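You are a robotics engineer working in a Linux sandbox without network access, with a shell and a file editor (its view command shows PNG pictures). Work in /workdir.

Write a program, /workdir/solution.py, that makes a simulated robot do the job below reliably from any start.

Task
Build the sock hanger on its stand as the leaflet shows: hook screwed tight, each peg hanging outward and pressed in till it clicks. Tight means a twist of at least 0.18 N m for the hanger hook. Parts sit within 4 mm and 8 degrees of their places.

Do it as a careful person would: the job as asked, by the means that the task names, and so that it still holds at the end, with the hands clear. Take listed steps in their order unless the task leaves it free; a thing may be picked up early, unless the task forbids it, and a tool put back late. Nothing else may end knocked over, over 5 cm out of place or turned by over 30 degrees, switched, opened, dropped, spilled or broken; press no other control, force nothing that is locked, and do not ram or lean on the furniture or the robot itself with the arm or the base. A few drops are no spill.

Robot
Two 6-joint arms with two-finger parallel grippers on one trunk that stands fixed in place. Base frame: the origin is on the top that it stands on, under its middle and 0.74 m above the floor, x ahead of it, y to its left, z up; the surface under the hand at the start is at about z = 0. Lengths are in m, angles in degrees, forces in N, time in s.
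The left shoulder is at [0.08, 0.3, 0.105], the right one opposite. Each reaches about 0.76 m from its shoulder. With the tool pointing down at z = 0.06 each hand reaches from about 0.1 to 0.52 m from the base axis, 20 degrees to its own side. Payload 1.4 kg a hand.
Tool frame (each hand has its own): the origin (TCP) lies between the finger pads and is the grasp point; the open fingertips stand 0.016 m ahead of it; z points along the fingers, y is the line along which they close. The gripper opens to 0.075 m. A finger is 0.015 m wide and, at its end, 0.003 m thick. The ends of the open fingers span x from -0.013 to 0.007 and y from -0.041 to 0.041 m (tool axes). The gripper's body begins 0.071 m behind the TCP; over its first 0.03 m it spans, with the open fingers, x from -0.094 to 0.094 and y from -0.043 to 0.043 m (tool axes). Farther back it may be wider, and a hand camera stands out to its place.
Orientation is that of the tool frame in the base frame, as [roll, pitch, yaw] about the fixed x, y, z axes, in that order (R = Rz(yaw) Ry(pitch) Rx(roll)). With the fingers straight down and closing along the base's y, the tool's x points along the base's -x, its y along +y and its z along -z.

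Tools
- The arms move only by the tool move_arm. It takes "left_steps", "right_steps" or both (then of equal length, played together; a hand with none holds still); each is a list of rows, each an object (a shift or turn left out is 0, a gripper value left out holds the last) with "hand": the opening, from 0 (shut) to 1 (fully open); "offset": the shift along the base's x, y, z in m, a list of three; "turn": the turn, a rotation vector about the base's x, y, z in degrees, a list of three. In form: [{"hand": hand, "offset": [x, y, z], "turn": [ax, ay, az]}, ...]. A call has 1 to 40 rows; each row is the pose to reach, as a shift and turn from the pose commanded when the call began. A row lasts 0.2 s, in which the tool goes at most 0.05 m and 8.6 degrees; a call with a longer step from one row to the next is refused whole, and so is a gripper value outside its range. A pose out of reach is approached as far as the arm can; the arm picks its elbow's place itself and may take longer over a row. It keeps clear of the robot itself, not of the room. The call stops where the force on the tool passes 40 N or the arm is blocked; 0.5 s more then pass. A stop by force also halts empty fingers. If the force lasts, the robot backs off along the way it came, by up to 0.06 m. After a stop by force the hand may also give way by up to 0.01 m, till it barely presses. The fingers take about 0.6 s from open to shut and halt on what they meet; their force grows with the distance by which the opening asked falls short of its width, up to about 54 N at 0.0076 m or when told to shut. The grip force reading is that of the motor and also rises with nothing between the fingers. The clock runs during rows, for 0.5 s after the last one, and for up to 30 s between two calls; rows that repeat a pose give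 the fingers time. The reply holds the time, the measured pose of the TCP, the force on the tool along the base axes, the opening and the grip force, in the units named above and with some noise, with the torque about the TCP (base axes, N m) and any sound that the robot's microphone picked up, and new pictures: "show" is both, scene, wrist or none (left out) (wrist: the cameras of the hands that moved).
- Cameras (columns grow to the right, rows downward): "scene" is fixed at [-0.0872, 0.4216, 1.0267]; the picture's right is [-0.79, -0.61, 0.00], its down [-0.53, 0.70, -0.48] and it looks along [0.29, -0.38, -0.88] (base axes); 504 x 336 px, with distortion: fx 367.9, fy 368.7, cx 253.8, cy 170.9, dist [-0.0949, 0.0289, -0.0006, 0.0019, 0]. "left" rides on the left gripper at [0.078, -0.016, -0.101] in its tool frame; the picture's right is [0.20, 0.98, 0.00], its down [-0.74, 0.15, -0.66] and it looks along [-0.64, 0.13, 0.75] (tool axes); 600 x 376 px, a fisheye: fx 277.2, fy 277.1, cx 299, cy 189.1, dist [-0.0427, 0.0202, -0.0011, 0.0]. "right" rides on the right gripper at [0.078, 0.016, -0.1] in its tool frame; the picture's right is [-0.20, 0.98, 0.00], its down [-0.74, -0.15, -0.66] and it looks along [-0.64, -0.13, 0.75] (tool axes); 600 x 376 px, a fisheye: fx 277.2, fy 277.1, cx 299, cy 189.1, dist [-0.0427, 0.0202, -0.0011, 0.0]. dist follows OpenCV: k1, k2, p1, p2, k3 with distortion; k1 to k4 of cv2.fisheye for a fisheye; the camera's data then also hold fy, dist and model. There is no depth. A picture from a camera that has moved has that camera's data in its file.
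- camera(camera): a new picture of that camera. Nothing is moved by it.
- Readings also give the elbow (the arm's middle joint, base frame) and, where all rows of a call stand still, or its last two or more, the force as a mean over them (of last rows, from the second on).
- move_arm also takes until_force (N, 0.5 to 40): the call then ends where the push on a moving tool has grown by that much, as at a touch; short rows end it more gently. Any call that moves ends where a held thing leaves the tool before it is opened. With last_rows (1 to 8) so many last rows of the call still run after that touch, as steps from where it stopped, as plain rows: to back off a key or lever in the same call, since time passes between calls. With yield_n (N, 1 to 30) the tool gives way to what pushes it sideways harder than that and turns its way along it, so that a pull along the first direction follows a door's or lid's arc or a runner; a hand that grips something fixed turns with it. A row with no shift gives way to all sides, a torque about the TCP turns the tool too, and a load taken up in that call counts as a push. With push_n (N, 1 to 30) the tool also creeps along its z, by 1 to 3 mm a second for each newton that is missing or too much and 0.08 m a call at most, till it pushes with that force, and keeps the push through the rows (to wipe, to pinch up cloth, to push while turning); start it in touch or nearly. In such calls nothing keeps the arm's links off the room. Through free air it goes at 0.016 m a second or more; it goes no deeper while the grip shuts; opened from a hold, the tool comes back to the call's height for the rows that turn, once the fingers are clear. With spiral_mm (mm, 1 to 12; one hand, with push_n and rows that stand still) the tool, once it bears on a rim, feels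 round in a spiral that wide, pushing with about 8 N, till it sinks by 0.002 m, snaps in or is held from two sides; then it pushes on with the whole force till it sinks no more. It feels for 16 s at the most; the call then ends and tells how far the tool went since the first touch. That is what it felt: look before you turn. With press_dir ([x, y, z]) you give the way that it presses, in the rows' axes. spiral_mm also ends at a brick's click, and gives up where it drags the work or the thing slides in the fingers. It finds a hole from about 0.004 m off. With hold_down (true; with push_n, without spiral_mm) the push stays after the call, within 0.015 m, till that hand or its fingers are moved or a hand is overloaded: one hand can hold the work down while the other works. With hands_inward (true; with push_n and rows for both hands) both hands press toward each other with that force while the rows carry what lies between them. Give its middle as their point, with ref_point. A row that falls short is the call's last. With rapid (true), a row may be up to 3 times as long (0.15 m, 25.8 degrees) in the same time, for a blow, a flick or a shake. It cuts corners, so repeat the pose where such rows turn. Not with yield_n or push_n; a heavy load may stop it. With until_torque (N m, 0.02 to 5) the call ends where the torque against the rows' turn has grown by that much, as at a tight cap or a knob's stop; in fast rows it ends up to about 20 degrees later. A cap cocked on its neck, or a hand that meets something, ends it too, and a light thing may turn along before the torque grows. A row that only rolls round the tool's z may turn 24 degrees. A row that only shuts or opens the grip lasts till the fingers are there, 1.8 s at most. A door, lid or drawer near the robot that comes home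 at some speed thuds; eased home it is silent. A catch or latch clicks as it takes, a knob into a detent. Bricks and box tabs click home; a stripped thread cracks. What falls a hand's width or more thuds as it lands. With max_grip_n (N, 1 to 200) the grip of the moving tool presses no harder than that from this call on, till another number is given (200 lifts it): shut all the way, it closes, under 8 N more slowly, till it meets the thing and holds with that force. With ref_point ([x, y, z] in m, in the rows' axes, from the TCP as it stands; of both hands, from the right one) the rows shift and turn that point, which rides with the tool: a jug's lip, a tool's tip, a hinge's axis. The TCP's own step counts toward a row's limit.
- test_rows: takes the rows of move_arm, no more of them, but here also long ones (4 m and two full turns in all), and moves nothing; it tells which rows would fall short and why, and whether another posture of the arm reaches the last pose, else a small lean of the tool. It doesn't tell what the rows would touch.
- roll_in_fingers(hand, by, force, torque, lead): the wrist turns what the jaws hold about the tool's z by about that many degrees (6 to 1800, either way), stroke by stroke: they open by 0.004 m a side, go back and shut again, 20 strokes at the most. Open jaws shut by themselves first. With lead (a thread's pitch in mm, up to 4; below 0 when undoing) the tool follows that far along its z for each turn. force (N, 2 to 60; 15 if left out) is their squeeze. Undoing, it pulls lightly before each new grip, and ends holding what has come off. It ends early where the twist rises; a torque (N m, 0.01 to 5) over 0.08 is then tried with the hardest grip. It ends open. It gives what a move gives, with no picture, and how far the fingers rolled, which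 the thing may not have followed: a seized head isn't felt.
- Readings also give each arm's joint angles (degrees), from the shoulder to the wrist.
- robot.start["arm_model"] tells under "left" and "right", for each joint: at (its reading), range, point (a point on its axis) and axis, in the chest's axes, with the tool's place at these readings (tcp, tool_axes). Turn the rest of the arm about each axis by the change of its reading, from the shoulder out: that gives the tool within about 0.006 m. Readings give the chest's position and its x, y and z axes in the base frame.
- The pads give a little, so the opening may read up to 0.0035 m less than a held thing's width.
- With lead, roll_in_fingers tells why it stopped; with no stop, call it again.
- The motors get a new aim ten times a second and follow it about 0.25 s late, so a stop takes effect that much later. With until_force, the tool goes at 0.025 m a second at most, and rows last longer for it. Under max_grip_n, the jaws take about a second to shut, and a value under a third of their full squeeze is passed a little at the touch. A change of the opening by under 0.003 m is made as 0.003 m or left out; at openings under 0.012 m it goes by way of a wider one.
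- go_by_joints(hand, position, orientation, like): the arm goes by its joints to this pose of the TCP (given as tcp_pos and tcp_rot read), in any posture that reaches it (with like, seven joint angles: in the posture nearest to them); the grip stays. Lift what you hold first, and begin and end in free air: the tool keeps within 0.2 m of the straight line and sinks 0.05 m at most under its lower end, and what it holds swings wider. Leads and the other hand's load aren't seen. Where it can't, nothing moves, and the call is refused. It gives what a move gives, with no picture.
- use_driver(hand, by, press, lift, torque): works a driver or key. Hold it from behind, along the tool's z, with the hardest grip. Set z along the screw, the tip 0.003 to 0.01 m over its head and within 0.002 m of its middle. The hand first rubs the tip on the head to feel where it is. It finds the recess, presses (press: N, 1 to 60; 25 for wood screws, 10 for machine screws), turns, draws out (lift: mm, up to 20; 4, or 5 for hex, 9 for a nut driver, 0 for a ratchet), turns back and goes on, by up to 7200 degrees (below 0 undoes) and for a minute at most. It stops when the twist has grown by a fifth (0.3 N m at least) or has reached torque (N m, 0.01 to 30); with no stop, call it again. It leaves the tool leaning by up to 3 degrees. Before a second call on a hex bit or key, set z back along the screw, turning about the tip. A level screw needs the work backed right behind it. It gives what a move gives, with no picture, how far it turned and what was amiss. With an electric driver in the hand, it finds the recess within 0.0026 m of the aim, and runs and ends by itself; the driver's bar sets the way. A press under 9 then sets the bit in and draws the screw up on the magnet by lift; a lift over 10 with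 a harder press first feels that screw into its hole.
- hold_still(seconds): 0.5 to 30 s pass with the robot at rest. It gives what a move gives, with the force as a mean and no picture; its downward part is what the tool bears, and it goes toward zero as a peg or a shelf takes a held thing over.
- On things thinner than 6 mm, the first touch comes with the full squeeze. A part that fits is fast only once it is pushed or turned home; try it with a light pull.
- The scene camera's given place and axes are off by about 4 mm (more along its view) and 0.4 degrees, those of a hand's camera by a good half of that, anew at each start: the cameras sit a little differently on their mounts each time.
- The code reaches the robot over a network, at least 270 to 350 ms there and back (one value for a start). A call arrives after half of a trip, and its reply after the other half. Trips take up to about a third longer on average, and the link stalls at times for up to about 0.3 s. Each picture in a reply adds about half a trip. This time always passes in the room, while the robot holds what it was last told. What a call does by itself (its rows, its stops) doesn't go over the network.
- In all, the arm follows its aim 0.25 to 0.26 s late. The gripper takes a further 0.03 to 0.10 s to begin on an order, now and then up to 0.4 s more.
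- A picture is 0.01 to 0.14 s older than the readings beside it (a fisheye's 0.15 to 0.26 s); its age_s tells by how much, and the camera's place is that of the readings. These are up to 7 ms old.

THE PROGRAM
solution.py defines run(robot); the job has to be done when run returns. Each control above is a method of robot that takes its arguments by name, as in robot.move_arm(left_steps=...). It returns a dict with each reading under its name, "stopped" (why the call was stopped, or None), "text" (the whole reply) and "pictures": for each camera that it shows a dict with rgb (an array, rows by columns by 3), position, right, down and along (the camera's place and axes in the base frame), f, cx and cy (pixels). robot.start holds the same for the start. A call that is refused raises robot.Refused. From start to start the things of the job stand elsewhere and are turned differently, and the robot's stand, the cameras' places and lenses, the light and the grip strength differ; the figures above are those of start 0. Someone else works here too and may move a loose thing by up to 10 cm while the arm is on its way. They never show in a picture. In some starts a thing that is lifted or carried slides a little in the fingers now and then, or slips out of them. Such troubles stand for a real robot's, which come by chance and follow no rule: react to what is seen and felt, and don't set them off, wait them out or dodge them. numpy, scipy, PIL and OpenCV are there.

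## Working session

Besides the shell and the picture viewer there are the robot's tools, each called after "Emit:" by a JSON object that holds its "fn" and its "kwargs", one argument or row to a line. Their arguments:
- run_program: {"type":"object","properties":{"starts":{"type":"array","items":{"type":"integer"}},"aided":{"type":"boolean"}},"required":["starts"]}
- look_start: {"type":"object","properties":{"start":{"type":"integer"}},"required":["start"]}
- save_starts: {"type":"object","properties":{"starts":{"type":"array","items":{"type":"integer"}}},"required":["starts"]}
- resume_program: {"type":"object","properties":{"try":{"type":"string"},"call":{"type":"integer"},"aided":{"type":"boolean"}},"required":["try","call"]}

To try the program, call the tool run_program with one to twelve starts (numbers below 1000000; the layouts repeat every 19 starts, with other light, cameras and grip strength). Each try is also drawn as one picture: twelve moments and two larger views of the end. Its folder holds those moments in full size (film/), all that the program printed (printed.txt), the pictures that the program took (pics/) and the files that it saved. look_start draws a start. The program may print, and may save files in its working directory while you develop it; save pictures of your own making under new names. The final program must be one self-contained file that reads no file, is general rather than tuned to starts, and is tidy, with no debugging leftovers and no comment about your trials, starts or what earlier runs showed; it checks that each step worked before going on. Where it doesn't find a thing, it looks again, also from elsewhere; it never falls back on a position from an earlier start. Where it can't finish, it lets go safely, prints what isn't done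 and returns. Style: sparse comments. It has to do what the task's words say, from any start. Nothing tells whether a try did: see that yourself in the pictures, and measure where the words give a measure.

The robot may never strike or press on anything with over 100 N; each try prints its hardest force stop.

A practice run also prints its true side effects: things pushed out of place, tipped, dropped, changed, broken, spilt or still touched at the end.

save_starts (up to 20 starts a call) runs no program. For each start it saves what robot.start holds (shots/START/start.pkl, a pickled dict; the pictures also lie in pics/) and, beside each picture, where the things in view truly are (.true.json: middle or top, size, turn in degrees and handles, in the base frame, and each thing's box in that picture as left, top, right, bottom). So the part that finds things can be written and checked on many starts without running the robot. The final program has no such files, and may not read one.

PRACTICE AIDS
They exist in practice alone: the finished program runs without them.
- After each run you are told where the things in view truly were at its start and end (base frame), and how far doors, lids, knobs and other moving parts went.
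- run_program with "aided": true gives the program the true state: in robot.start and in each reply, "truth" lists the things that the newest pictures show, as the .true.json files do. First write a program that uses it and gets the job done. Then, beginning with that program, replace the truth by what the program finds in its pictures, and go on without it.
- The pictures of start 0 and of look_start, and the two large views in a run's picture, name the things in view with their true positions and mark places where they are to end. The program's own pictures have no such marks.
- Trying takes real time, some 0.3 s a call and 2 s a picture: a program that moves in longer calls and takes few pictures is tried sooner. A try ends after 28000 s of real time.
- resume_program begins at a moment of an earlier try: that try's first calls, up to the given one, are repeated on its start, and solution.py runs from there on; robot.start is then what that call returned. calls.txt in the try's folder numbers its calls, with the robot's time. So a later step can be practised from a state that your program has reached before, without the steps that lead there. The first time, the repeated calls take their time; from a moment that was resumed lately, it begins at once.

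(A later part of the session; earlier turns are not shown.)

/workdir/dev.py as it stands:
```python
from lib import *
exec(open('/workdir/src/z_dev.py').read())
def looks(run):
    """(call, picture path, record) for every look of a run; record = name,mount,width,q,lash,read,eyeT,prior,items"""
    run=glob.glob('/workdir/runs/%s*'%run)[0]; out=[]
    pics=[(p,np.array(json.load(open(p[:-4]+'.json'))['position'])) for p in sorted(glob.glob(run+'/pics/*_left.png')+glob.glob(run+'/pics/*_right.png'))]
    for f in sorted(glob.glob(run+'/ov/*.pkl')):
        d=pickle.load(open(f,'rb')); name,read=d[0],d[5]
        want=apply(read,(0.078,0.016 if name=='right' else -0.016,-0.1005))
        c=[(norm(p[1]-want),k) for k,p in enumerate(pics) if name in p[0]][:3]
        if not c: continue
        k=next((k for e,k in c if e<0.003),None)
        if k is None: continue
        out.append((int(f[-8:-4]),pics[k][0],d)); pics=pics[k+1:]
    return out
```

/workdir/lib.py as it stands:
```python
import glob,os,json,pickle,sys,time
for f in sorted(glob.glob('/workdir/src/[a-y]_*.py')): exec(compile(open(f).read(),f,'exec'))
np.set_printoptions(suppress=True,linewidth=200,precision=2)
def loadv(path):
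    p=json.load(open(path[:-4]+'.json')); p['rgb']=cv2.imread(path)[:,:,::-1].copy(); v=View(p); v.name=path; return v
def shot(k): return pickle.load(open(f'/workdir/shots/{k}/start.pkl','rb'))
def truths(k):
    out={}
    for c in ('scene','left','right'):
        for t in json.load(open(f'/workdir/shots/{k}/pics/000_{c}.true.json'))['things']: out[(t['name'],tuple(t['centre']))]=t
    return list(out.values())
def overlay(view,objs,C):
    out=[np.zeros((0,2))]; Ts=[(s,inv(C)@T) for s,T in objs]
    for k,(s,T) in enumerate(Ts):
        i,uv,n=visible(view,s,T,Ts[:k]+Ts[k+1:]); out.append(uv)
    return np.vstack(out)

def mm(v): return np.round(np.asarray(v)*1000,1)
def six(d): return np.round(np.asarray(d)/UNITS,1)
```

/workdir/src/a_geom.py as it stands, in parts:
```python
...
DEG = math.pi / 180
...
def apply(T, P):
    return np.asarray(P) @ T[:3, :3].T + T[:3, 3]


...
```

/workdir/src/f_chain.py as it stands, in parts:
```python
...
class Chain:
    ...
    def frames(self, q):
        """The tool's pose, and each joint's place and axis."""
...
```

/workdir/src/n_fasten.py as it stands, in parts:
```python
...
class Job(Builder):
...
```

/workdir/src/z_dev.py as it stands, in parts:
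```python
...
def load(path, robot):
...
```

View /workdir/v/a.png

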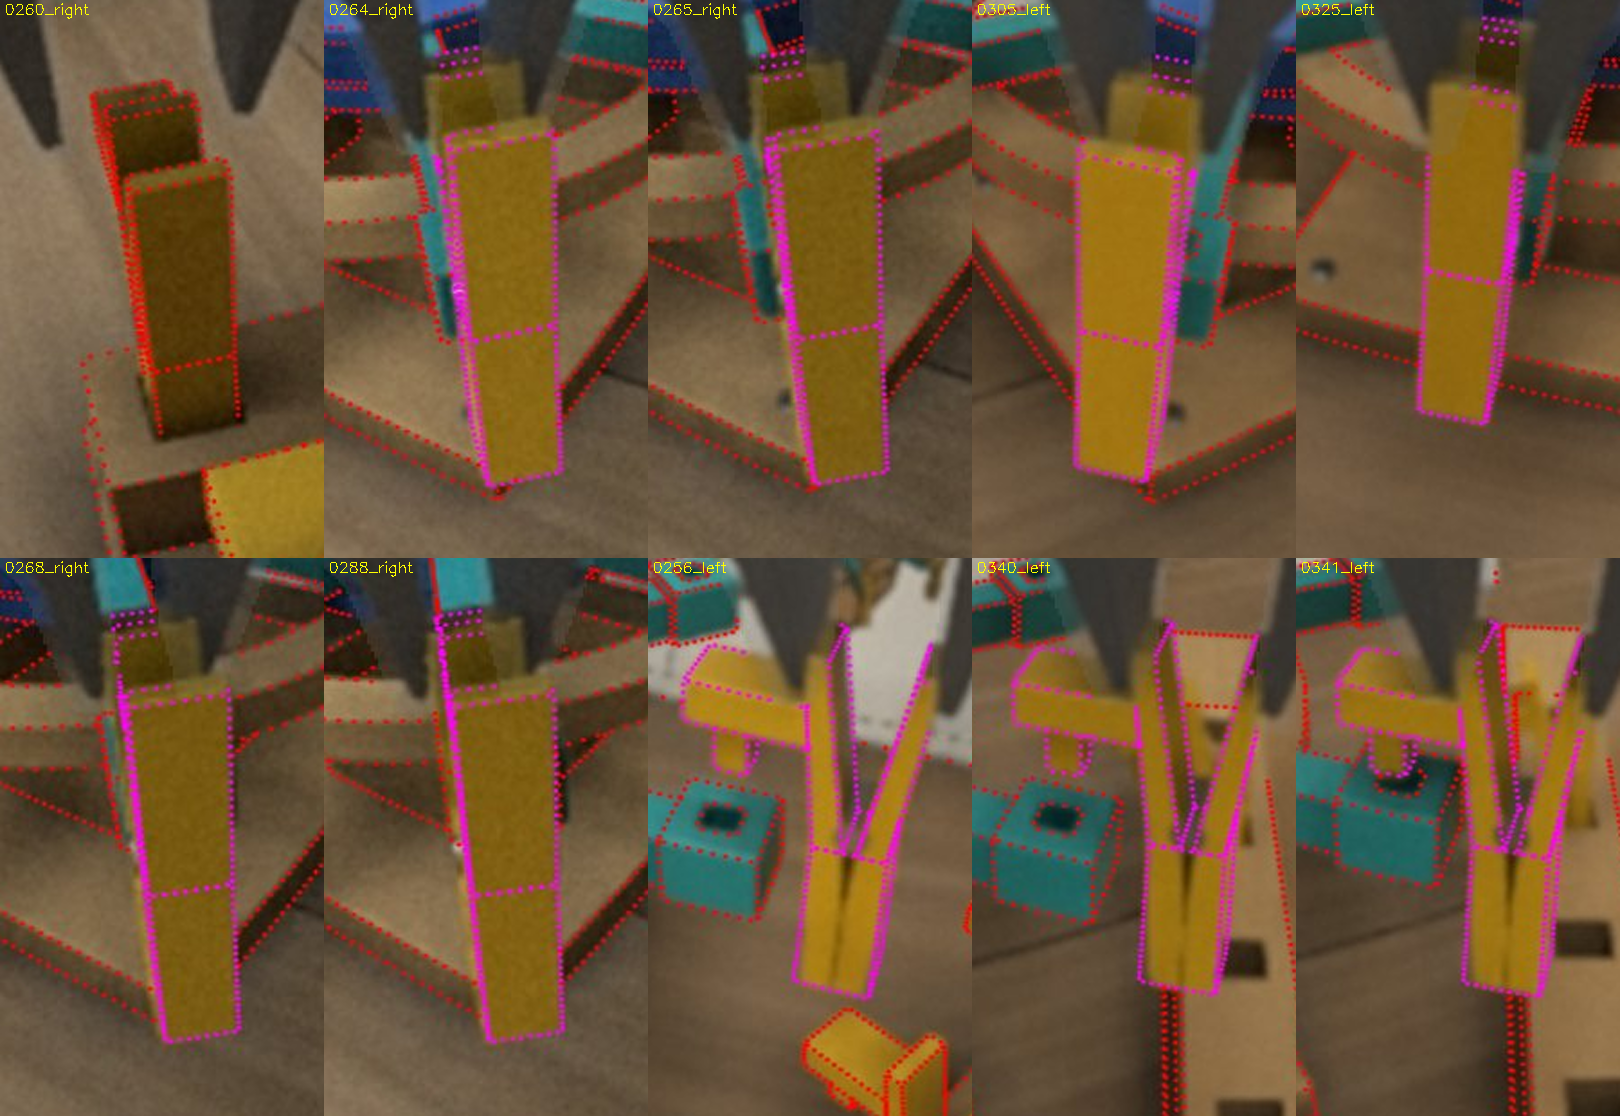

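```bash
cd /workdir; cat > t31.py <<'E'
from dev import *
import re
class R: pass
r=R(); r.start=shot(2); job=Job(r)
txt=open('runs/015_start21/printed.txt').read().split('\n')
def vec(s): return np.array(s.replace('[',' ').replace(']',' ').split(),float)
for lo,hi,pk,h in ((406,415,416,0),(420,429,430,0),(440,449,450,1)):
    d=pickle.load(open('runs/015_start21/ov/%04d.pkl'%pk,'rb')); q=d[3]; hand=job.hands[h]
    T,P,A=hand.chain.frames(q); tip=apply(T,(0.003,0,.0155))
    tau=np.cross(A,tip-P)[:,2]
    print('q',np.round(q/DEG),'torque per N',tau)
    rows=[]
    for l in txt:
        m=re.match(r'\[(\d+)\].*push.*dq (\[.*?\]) F (\[.*?\])',l)
        if m and lo<int(m[1])<=hi: rows.append(np.r_[vec(m[2]),vec(m[3])[2]])
    rows=np.array(rows); print(rows)
    for j in range(6):
        if abs(tau[j])>.01:
            k=np.polyfit(rows[:,6],rows[:,j]*DEG,1); print('  joint',j,'K %.1f'%(tau[j]/k[0]),'offset %.2f deg'%(k[1]/DEG))
E
python3 t31.py
```

```text
q [-13. -12. 114.  63.  93.  10.] torque per N [ 0.   -0.22 -0.28 -0.02  0.   -0.  ]
[[-0.26 -0.52 -0.38  0.29 -0.21 -0.19  1.7 ]
 [-0.41 -0.71 -0.84  0.75 -0.28 -0.27  5.3 ]
 [-0.31 -0.71 -1.41  1.26 -0.26 -0.33  7.3 ]
 [ 0.04 -1.4  -1.42  1.27  0.16 -0.06 10.7 ]
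 [ 0.01 -1.47 -1.95  1.79  0.08 -0.12 11.2 ]
 [-0.01 -2.05 -2.23  2.08  0.12 -0.11 13.8 ]
 [ 0.05 -2.11 -3.    2.85  0.12 -0.2  17.1 ]
 [ 0.09 -2.5  -3.3   3.18  0.31 -0.19 18.4 ]
 [-0.02 -3.13 -3.54  3.44  0.28 -0.33 20.9 ]]
  joint 1 K 92.4 offset -0.00 deg
  joint 2 K 92.5 offset 0.02 deg
  joint 3 K -8.2 offset -0.13 deg
q [ 12. -29. 126.  58.  97.  19.] torque per N [-0.   -0.19 -0.32 -0.07  0.    0.  ]
[[-0.19 -0.39 -0.46  0.29 -0.54 -0.24  2.9 ]
 [-0.05 -0.56 -0.92  0.71 -0.5  -0.18  4.6 ]
 [-0.2  -0.95 -1.2   0.92 -0.53 -0.26  9.2 ]
 [-0.08 -1.34 -1.53  1.22 -0.42 -0.23  9.7 ]
 [-0.07 -1.74 -1.83  1.48 -0.38 -0.16 13.5 ]
 [-0.15 -1.92 -2.47  2.07 -0.35 -0.17 14.8 ]
 [-0.12 -2.3  -2.69  2.35 -0.31 -0.18 17.2 ]
 [ 0.12 -2.56 -3.21  2.91 -0.25 -0.09 19.2 ]
 [-0.   -3.11 -3.64  3.36 -0.22 -0.08 22.1 ]]
  joint 1 K 77.4 offset 0.12 deg
  joint 2 K 112.3 offset 0.06 deg
  joint 3 K -25.5 offset -0.27 deg
q [ 65.  32.  70.  38. 100.  12.] torque per N [ 0.   -0.52 -0.38 -0.13  0.02 -0.  ]
[[ 0.03  0.05 -0.98  0.73 -0.01 -0.05  1.3 ]
 [-0.05 -0.11 -1.25  0.95 -0.08 -0.15  4.1 ]
 [ 0.03 -0.48 -1.12  0.84  0.07 -0.1   4.2 ]
 [ 0.03 -0.59 -1.27  0.98  0.06 -0.06  5.1 ]
 [ 0.11 -1.09 -0.9   0.64  0.26  0.    6.  ]
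 [ 0.08 -1.32 -1.22  0.92  0.3  -0.05  5.9 ]
 [ 0.06 -1.46 -1.77  1.41  0.31 -0.03  7.5 ]
 [ 0.11 -1.69 -2.12  1.61  0.42 -0.08  9.4 ]
 [ 0.04 -2.3  -1.69  1.16  0.35 -0.09  7.5 ]]
  joint 1 K 103.7 offset 0.63 deg
  joint 2 K 157.1 offset -0.58 deg
  joint 3 K -71.2 offset 0.43 deg
  joint 4 K 15.3 offset -0.19 deg
```

```bash
cd /workdir; cat > t31.py <<'E'
from dev import *
import re
class R: pass
r=R(); r.start=shot(2); job=Job(r)
def vec(s): return np.array(s.replace('[',' ').replace(']',' ').split(),float)
for run in ('015_start21','015_start20'):
  txt=open('runs/%s/printed.txt'%run).read().split('\n')
  pk=sorted(int(f[-8:-4]) for f in glob.glob('runs/%s/ov/*.pkl'%run)); X=[];Y=[]
  for l in txt:
    m=re.match(r'\[(\d+)\] +(push|cmd).*dq (\[.*?\]) F (\[.*?\]) M (\[.*?\])',l)
    if not m: continue
    n=int(m[1]); k=min(k for k in pk+[9999] if k>=n) if m[2]=='push' else min(pk,key=lambda k:abs(k-n))
    if k==9999 or (m[2]=='cmd' and abs(k-n)>1): continue
    d=pickle.load(open('runs/%s/ov/%04d.pkl'%(run,k),'rb')); hand=job.hands[d[0]=='right']
    T,P,A=hand.chain.frames(d[3]); F,M=vec(m[4]),vec(m[5])
    X.append(vec(m[3])*DEG); Y.append(np.cross(A,T[:3,3]-P)@F+A@M)
  X,Y=np.array(X),np.array(Y)
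  for j in range(6):
    k=np.polyfit(X[:,j],Y[:,j],1); print(run,j,'K %.1f off %.2f'%tuple(k),'corr %.2f'%np.corrcoef(X[:,j],Y[:,j])[0,1],'range',np.round([X[:,j].min()/DEG,X[:,j].max()/DEG],1),len(X))
E
python3 t31.py
```

```text
015_start21 0 K 52.4 off 0.05 corr 0.60 range [-0.4  0.6] 42
015_start21 1 K 77.8 off -0.29 corr 0.86 range [-3.1  0.2] 42
015_start21 2 K 74.5 off -0.53 corr 0.96 range [-3.6  0.8] 42
015_start21 3 K -1.5 off -0.17 corr -0.08 range [-1.4  3.4] 42
015_start21 4 K -5.4 off 0.03 corr -0.43 range [-0.5  1.4] 42
015_start21 5 K 9.1 off 0.01 corr 0.95 range [-0.3  2.9] 42
015_start20 0 K 111.7 off 0.18 corr 0.32 range [-0.1  0.2] 12
015_start20 1 K -53.5 off -0.04 corr -0.42 range [-0.4  0. ] 12
015_start20 2 K 128.3 off -0.75 corr 0.60 range [0.1 0.8] 12
015_start20 3 K -64.7 off -0.48 corr -0.46 range [-1.  -0.1] 12
015_start20 4 K -8.2 off 0.11 corr -0.25 range [0.6 1.2] 12
015_start20 5 K 2.3 off 0.19 corr 0.21 range [0.9 2.4] 12
```

```bash
cd /workdir && ls -la src exp && wc -l src/*.py && cat build.py
```

```text
exp:
total 32
drwxr-xr-x  2 agent agent 4096 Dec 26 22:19 .
drwxr-xr-x 10 agent agent 4096 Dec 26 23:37 ..
-rw-r--r--  1 agent agent 1730 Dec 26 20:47 e1.py
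-rw-r--r--  1 agent agent  906 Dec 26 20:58 e2.py
-rw-r--r--  1 agent agent  586 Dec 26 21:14 e3.py
-rw-r--r--  1 agent agent 3245 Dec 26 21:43 e4.py
-rw-r--r--  1 agent agent 5543 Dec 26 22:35 e5.py

src:
total 132
drwxr-xr-x  2 agent agent  4096 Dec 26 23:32 .
drwxr-xr-x 10 agent agent  4096 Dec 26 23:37 ..
-rw-r--r--  1 agent agent  1959 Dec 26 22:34 a_geom.py
-rw-r--r--  1 agent agent  7063 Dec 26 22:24 b_shape.py
-rw-r--r--  1 agent agent  8161 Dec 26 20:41 c_view.py
-rw-r--r--  1 agent agent  7097 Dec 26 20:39 d_fit.py
-rw-r--r--  1 agent agent  4973 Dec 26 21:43 e_parts.py
-rw-r--r--  1 agent agent  3023 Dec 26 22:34 f_chain.py
-rw-r--r--  1 agent agent 11031 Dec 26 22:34 g_hand.py
-rw-r--r--  1 agent agent  3411 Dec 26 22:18 h_kinds.py
-rw-r--r--  1 agent agent 10337 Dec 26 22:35 i_world.py
-rw-r--r--  1 agent agent  4356 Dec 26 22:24 j_plan.py
-rw-r--r--  1 agent agent 12879 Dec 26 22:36 k_skills.py
-rw-r--r--  1 agent agent  5753 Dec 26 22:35 l_choose.py
-rw-r--r--  1 agent agent  7358 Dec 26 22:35 m_job.py
-rw-r--r--  1 agent agent  5627 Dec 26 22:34 n_fasten.py
-rw-r--r--  1 agent agent  5958 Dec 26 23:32 z_dev.py
   95 src/a_geom.py
  152 src/b_shape.py
  169 src/c_view.py
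  144 src/d_fit.py
  126 src/e_parts.py
   66 src/f_chain.py
  226 src/g_hand.py
   61 src/h_kinds.py
  195 src/i_world.py
  100 src/j_plan.py
  253 src/k_skills.py
  116 src/l_choose.py
  164 src/m_job.py
  104 src/n_fasten.py
   85 src/z_dev.py
 2056 total
import sys,glob
# build.py            -> final solution.py
# build.py exp.py [ck] -> dev build with the experiment's run()
src=''.join(open(f).read() for f in sorted(glob.glob('/workdir/src/[a-y]_*.py')))
if len(sys.argv)>1:
    src+=open('/workdir/src/z_dev.py').read()+'\nCK=%r\n'%('/workdir/'+sys.argv[2] if len(sys.argv)>2 else None)+open(sys.argv[1]).read()
compile(src,'solution.py','exec')
open('/workdir/solution.py','w').write(src); print(len(src.split('\n')),'lines')
```

```bash
cd /workdir && cat src/a_geom.py src/b_shape.py src/c_view.py
```

```text
import contextlib
import copy
import math

import cv2
import numpy as np
from scipy.linalg import block_diag
from scipy.optimize import linear_sum_assignment
from scipy.sparse.csgraph import dijkstra
from scipy.spatial import ConvexHull
from scipy.spatial.distance import cdist
from scipy.spatial.transform import Rotation

MM = 0.001
DEG = math.pi / 180
UP = np.array([0.0, 0.0, 1.0])
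HANDS = ("left", "right")
norm = np.linalg.norm
inv = np.linalg.inv


# ---------------------------------------------------------------- poses

def rot(v):
    return cv2.Rodrigues(np.array(v, float))[0]


def rotvec(R):
    return Rotation.from_matrix(R[:3, :3]).as_rotvec()


def pose(p=(0, 0, 0), R=None):
    T = np.eye(4)
    T[:3, 3] = p
    if R is not None:
        T[:3, :3] = R
    return T


def flat(x, y, z, yaw=0.0):
    return pose((x, y, z), rot((0, 0, yaw)))


def shift(x, y, z):
    return pose((x, y, z))


def raised(T, dz):
    return shift(0, 0, dz) @ T


def apply(T, P):
    return np.asarray(P) @ T[:3, :3].T + T[:3, 3]


def nudge(T, d):
    return T @ pose(d[:3], rot(d[3:]))


def between(A, B):
    D = inv(A) @ B
    return np.r_[D[:3, 3], rotvec(D)]


def blend(A, B, s):
    R = rot(s * rotvec(B[:3, :3] @ A[:3, :3].T)) @ A[:3, :3]
    return pose(A[:3, 3] + s * (B[:3, 3] - A[:3, 3]), R)


def yaw_of(T):
    return math.atan2(T[1, 0], T[0, 0])


def heading_of(T):
    """Of a tool: the level direction from its camera to its fingers."""
    return math.atan2(-T[0, 1], T[1, 1])


def tilt_of(T):
    return math.acos(min(1.0, max(-1.0, T[2, 2])))


def wrap(a, period=2 * math.pi):
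    return (a + period / 2) % period - period / 2


def square_up(R):
    u, _, vt = np.linalg.svd(np.array(R, float))
    return u @ vt


def aim(heading, tilt=0.0):
    """Tool axes with the camera behind the fingers along the heading, and the fingers leaning ahead."""
    return rot((0, 0, heading)) @ rot((0, -tilt, 0)) @ np.diag([-1.0, 1.0, -1.0])


# ---------------------------------------------------------------- shapes

def circle(r, n=24, at=(0, 0), phase=0.0):
    a = phase + np.arange(n) * 2 * math.pi / n
    return np.c_[at[0] + r * np.cos(a), at[1] + r * np.sin(a)]


def rect(x0, x1, y0, y1):
    return np.array([[x0, y0], [x1, y0], [x1, y1], [x0, y1]], float)


def square(half, x=0.0):
    return rect(x - half, x + half, -half, half)


class Shape:
    """Edge samples (for fitting) and convex solids (for hiding) of a part. Built in mm, kept in m."""

    def __init__(self, colour, step=2.0):
        self.colour, self.step = colour, step
        self.rows, self.solids, self.corners = [], [], []

    def edge(self, a, b, n1, n2, smooth=False, T=None, count=None):
        a, b, n1, n2 = (np.array(v, float) for v in (a, b, n1, n2))
        if T is not None:
            a, b, n1, n2 = apply(T, a), apply(T, b), T[:3, :3] @ n1, T[:3, :3] @ n2
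        length = norm(b - a)
        count = count or max(1, int(round(length, 1) / self.step + 0.317))
        for s in (np.arange(count) + 0.5) / count:
            self.rows.append(np.r_[(a + s * (b - a)) * MM, (b - a) / length, n1, n2, smooth])

    def prism(self, poly, z0, z1, smooth=False, T=None, edges="tbs", solid=True, hole=False):
        poly = np.array(poly, float)
        d = np.roll(poly, -1, 0) - poly
        out = np.c_[d[:, 1], -d[:, 0], np.zeros(len(d))] / norm(d, axis=1)[:, None]
        side = -out if hole else out
        for i, (a, b) in enumerate(zip(poly, np.roll(poly, -1, 0))):
            if "t" in edges:
                self.edge((*a, z1), (*b, z1), UP, side[i], T=T)
            if "b" in edges:
                self.edge((*a, z0), (*b, z0), -UP, side[i], T=T)
            if "s" in edges:
                self.edge((*a, z0), (*a, z1), side[i - 1], side[i], smooth, T)
        if solid and not hole:
            A = np.vstack([out, UP, -UP])
            b = np.r_[(out[:, :2] * poly).sum(1), z1, -z0]
            V = np.vstack([np.c_[poly, np.full(len(poly), z)] for z in (z0, z1)])
            if T is not None:
                A = A @ T[:3, :3].T
                b, V = b + A @ T[:3, 3], apply(T, V)
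            self.solids.append((A, b * MM))
            self.corners.append(V * MM)

    def loft(self, sections, edges=True):
        """Joins outlines with the same number of corners, each listed round the same way."""
        sections = np.array(sections, float)
        for k, (lo, hi) in enumerate(zip(sections, sections[1:])):
            V = np.vstack([lo, hi])
            planes = np.unique(ConvexHull(V).equations.round(6), axis=0)
            self.solids.append((planes[:, :3], -planes[:, 3] * MM))
            self.corners.append(V * MM)
            side = np.cross(np.roll(hi, -1, 0) - lo, np.roll(lo, -1, 0) - hi)
            centres = (lo + hi + np.roll(lo + hi, -1, 0)) / 4
            side *= (np.sign(((centres - V.mean(0)) * side).sum(1)) / norm(side, axis=1))[:, None]
            end = (lo.mean(0) - hi.mean(0)) / norm(lo.mean(0) - hi.mean(0))
            for i in range(len(lo) if edges else 0):
                self.edge(lo[i], hi[i], side[i - 1], side[i])
                if k == 0:
                    self.edge(lo[i - 1], lo[i], side[i - 1], end)

    def cylinder(self, r, z0, z1, n=20, at=(0, 0), **kw):
        self.prism(circle(r, n, at), z0, z1, smooth=True, **kw)

    def wire(self, r, points):
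        for a, b in zip(np.array(points, float), np.array(points, float)[1:]):
            z = (b - a) / norm(b - a)
            self.cylinder(r, 0, norm(b - a), 12, T=pose(a, np.array([np.cross((0, 1, 0), z), (0, 1, 0), z]).T), edges="s")

    def done(self):
        M = np.array(self.rows)
        self.P, self.along, self.N1, self.N2 = (M[:, i:i + 3].copy() for i in (0, 3, 6, 9))
        self.smooth = M[:, 12] > 0
        self.A = np.vstack([s[0] for s in self.solids])
        self.b = np.concatenate([s[1] for s in self.solids])
        self.first = np.cumsum([0] + [len(s[1]) for s in self.solids[:-1]])
        V = np.vstack(self.corners)
        self.ribs = [np.vstack([C, (C + np.roll(C, 1, 0)) / 2, (C + np.roll(C, len(C) // 2, 0)) / 2]) for C in self.corners]
        self.middle = (V.min(0) + V.max(0)) / 2
        self.radius = norm(V - self.middle, axis=1).max()
        self.box = V.min(0), V.max(0)
        self.probes = np.vstack([V, self.P])
        self.probes = self.probes[np.unique(np.rint(self.probes / 0.003), axis=0, return_index=True)[1]]
        return self

    def distance(self, P, cap):
        """About how far the nearest of the points is from this shape, up to the cap; below 0 if inside."""
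        P = P[((P > self.box[0] - cap) & (P < self.box[1] + cap)).all(1)]
        if len(P) == 0:
            return cap
        return min(cap, float(np.maximum.reduceat(P @ self.A.T - self.b, self.first, axis=1).min()))

    def hides(self, eye, P, grow=-0.00015):
        """Which of the points lie behind this shape, seen from the eye (all in its own frame)."""
        D = P - eye
        s = np.clip((D @ (self.middle - eye)) / (D * D).sum(1), 0, 1)
        near = norm(eye + s[:, None] * D - self.middle, axis=1) < self.radius + max(grow, 0)
        hidden = np.zeros(len(P), bool)
        if near.any():
            den = (D[near] @ self.A.T).astype(np.float32)
            den[np.abs(den) < 1e-9] = 1e-9
            t = (self.b + grow - self.A @ eye).astype(np.float32) / den
            enter = np.maximum.reduceat(np.where(den < 0, t, 0), self.first, axis=1)
            leave = np.minimum.reduceat(np.where(den > 0, t, 1), self.first, axis=1)
            hidden[near] = (np.maximum(enter, 0) < np.minimum(leave, 1)).any(1)
        return hidden

    def facing(self, eye):
        V = eye - self.P
        f1, f2 = (V * self.N1).sum(1) > 0, (V * self.N2).sum(1) > 0
        return np.where(self.smooth, f1 != f2, f1 | f2)


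class Obstacles:
    """Placed shapes, and walls at the two sides."""

    def __init__(self, placed, sides=(-9.0, 9.0)):
        self.placed, self.sides = list(placed), sides
        self.centres = np.array([apply(T, s.middle) for s, T in self.placed]).reshape(-1, 3)
        self.radii = np.array([s.radius for s, _ in self.placed])

    def off_walls(self, y):
        return min(np.min(y) - self.sides[0], self.sides[1] - np.max(y))

    def gap(self, placed, cap=0.02, enough=0.0):
        """The least distance of some placed shapes from these, up to the cap."""
        for a, A in placed:
            middle = apply(A, a.middle)
            if self.off_walls(middle[1]) < a.radius + cap:
                cap = min(cap, self.off_walls(apply(A, a.probes)[:, 1]))
            for k in np.flatnonzero(norm(self.centres - middle, axis=1) < self.radii + a.radius + cap):
                b, B = self.placed[k]
                M = inv(A) @ B
                cap = b.distance(apply(inv(M), a.probes), a.distance(apply(M, b.probes), cap))
                if cap <= enough:
                    return cap
        return cap


def lowest(placed):
    return min((s.probes @ T[2, :3]).min() + T[2, 3] for s, T in placed)


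# ---------------------------------------------------------------- pictures

class View:
    """One picture with its lens; T is where its camera is read to be."""

    def __init__(self, pic):
        self.rgb = np.ascontiguousarray(pic["rgb"])
        self.T = pose(pic["position"], square_up(np.array([pic["right"], pic["down"], pic["along"]]).T))
        self.f = np.array([pic["f"], pic.get("fy", pic["f"])], float)
        self.c = np.array([pic["cx"], pic["cy"]], float)
        self.k = np.r_[np.array(pic.get("dist", []), float), np.zeros(5)][:5]
        self.fisheye = pic.get("model") == "fisheye"
        self.h, self.w = self.rgb.shape[:2]
        self.soft = cv2.GaussianBlur(self.rgb.astype(np.float32), (0, 0), 0.7)
        self.free = np.zeros((self.h, self.w), np.uint8)
        self.free[2:-2, 2:-2] = 1
        if self.fisheye:
            v, u = np.mgrid[:self.h, :self.w]
            self.free[np.hypot(u - self.c[0], v - self.c[1]) > 0.48 * self.w] = 0
        self.cache = {}

    def project(self, X):
        k = self.k
        if self.fisheye:
            r = np.hypot(X[..., 0], X[..., 1]) + 1e-12
            th = np.minimum(np.arctan2(r, X[..., 2]), 1.6)
            t2 = th * th
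            g = th * (1 + t2 * (k[0] + t2 * (k[1] + t2 * (k[2] + t2 * k[3])))) / r
            return X[..., :2] * g[..., None] * self.f + self.c
        z = np.maximum(X[..., 2], 1e-3)
        a, b = np.clip(X[..., 0] / z, -1.5, 1.5), np.clip(X[..., 1] / z, -1.5, 1.5)
        r2 = a * a + b * b
        g = 1 + r2 * (k[0] + r2 * (k[1] + r2 * k[4]))
        x = a * g + 2 * k[2] * a * b + k[3] * (r2 + 2 * a * a)
        y = b * g + k[2] * (r2 + 2 * b * b) + 2 * k[3] * a * b
        return np.stack([x, y], -1) * self.f + self.c

    def rays(self, uv):
        m = (np.atleast_2d(np.array(uv, float)) - self.c) / self.f
        k = self.k
        if self.fisheye:
            rd = norm(m, axis=1) + 1e-12
            th = rd.copy()
            for _ in range(8):
                t2 = th * th
                th = rd / (1 + t2 * (k[0] + t2 * (k[1] + t2 * (k[2] + t2 * k[3]))))
            return np.c_[m * (np.sin(th) / rd)[:, None], np.cos(th)]
        x = m.copy()
        for _ in range(12):
            x += m - (self.project(np.c_[x, np.ones(len(x))]) - self.c) / self.f
        x = np.c_[x, np.ones(len(x))]
        return x / norm(x, axis=1)[:, None]

    def on_level(self, C, uv, z):
        d = self.rays(uv) @ C[:3, :3].T
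        return C[:3, 3] + d * ((z - C[2, 3]) / np.minimum(d[:, 2], -0.05))[:, None]

    def sample(self, image, uv):
        m = np.ascontiguousarray(uv, np.float32)
        shape = m.shape[:-1]
        m = m.reshape(-1, 2)
        n = len(m)
        if n == 0:
            return np.zeros(shape + image.shape[2:], np.float32)
        m = np.vstack([m, np.zeros((-n % 512, 2), np.float32)]).reshape(-1, 512, 2)
        out = cv2.remap(image, m, None, cv2.INTER_LINEAR, borderMode=cv2.BORDER_REPLICATE)
        return out.reshape((-1,) + image.shape[2:])[:n].reshape(shape + image.shape[2:])

    def is_free(self, uv):
        u = np.clip(np.rint(uv[..., 0]), 0, self.w - 1).astype(int)
        v = np.clip(np.rint(uv[..., 1]), 0, self.h - 1).astype(int)
        return self.free[v, u] > 0

    def cover(self, placed, grow=0):
        """The pixels that shapes (placed in the camera's frame) take up."""
        mask = np.zeros((self.h, self.w), np.uint8)
        for shape, T in placed:
            for ribs in shape.ribs:
                X = apply(T, ribs)
                X = X[X[:, 2] > (0.0 if self.fisheye else 0.05)]
                if len(X) > 2:
                    cv2.fillConvexPoly(mask, cv2.convexHull(np.rint(self.project(X) * 8).astype(np.int32)), 1, shift=3)
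        return cv2.dilate(mask, np.ones((2 * grow + 1, 2 * grow + 1))) > 0

    def colour(self, name):
        """How much each pixel has the named colour, from 0 to 1."""
        if name not in self.cache:
            r, g, b = np.log(self.soft + 6).transpose(2, 0, 1)
            if name == "teal":
                m = np.minimum((g - r - 0.10) / 0.3, (g - b + 0.24) / 0.1)
            elif name == "blue":
                m = np.minimum((b - r - 0.15) / 0.3, (b - g - 0.14) / 0.1)
            elif name == "yellow":
                m = np.minimum((g - b - 0.62) / 0.35, (r - g + 0.05) / 0.1)
            else:
                m = np.ones_like(r)
            self.cache[name] = np.clip(m, 0, 1).astype(np.float32)
        return self.cache[name]

    def edge_pixels(self):
        if "edges" not in self.cache:
            I = 20 * np.sqrt(cv2.GaussianBlur(self.soft, (0, 0), 0.6) + 25)
            gx, gy = cv2.Sobel(I, cv2.CV_32F, 1, 0), cv2.Sobel(I, cv2.CV_32F, 0, 1)
            best = np.argmax(gx * gx + gy * gy, axis=2)[..., None]
            gx, gy = (np.take_along_axis(g, best, 2)[..., 0] for g in (gx, gy))
            on = cv2.Canny(gx.astype(np.int16), gy.astype(np.int16), 13, 22, L2gradient=True) > 0
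            self.cache["edges"] = on, np.arctan2(gy, gx)
        return self.cache["edges"][0]

    def edge_distance(self, colour):
        """Distance to the nearest edge pixel, for each of eight edge directions, stacked in rows."""
        if ("distance", colour) not in self.cache:
            on, angle = self.edge_pixels() & (self.free > 0), self.cache["edges"][1]
            if colour:
                on = on & (cv2.dilate(self.colour(colour), np.ones((3, 3))) > 0.5)
            maps = []
            for k in range(8):
                like = on & (np.abs(wrap(angle - k * math.pi / 8, math.pi)) < 20 * DEG)
                maps.append(np.minimum(cv2.distanceTransform((~like).astype(np.uint8), cv2.DIST_L2, 3), 40))
            self.cache["distance", colour] = np.vstack(maps)
        return self.cache["distance", colour]

    def edge_peaks(self, uv, normal, reach, colour):
        """For each point the strongest edges along its normal: offsets (px) and strengths (0 to 1)."""
        s = np.arange(-reach - 1.5, reach + 1.6, 0.5)
        line = uv[:, None] + s[None, :, None] * normal[:, None]
        tangent = np.c_[-normal[:, 1], normal[:, 0]][:, None]
        rows = [self.sample(self.soft, line + t * tangent) for t in (-1.2, 0, 1.2)]
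        I = sum(rows) / 3
        level = (I[:, 2:] + I[:, :-2]).mean(2) / 2 + 25
        across = norm(I[:, 2:] - I[:, :-2], axis=2)
        sideways = norm(rows[2] - rows[0], axis=2)[:, 1:-1] / 2.4
        size = across / np.sqrt(level * 100)
        mid, lo, hi = across[:, 1:-1], across[:, :-2], across[:, 2:]
        peak = (mid >= lo) & (mid > hi) & (mid > 1.3 * sideways[:, 1:-1]) & self.is_free(line[:, 2:-2])
        strength = np.clip((size[:, 1:-1] - 0.022) / 0.10, 0, 1) ** 0.7 * peak
        if colour:
            own = self.sample(self.colour(colour), line)
            own = np.pad(own, ((0, 0), (2, 2)), mode="edge")
            strength = strength * np.maximum(own[:, :-8], own[:, 8:])
        offset = s[2:-2] + 0.25 * (lo - hi) / np.minimum(lo - 2 * mid + hi, -1e-6)
        best = np.argsort(-strength, axis=1)[:, :4]
        return np.take_along_axis(offset, best, 1), np.take_along_axis(strength, best, 1)


def visible(view, shape, T, others=()):
    """Edge samples of a shape at T (camera frame) that show: indices, pixels and image normals."""
    Ti = inv(T)
    i = np.flatnonzero(shape.facing(Ti[:3, 3]))
    X = apply(T, shape.P[i])
    keep = view.is_free(view.project(X)) & (X[:, 2] > 0.005)
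    i, X = i[keep], X[keep]
    keep = ~shape.hides(Ti[:3, 3], shape.P[i])
    centre = apply(T, shape.middle)
    for other, To in others:
        there = apply(To, other.middle)
        s = min(1.0, max(0.0, there @ centre / (centre @ centre)))
        if keep.any() and norm(there - s * centre) < other.radius + shape.radius:
            Oi = inv(To)
            keep[keep] = ~other.hides(Oi[:3, 3], apply(Oi, X[keep]))
    i, X = i[keep], X[keep]
    uv = view.project(X)
    t = view.project(X + 1e-4 * shape.along[i] @ T[:3, :3].T) - uv
    length = norm(t, axis=1) + 1e-12
    keep = length > 0.25e-4 * view.f[0] / norm(X, axis=1)
    normal = np.c_[-t[:, 1], t[:, 0]] / length[:, None]
    return i[keep], uv[keep], normal[keep]
```

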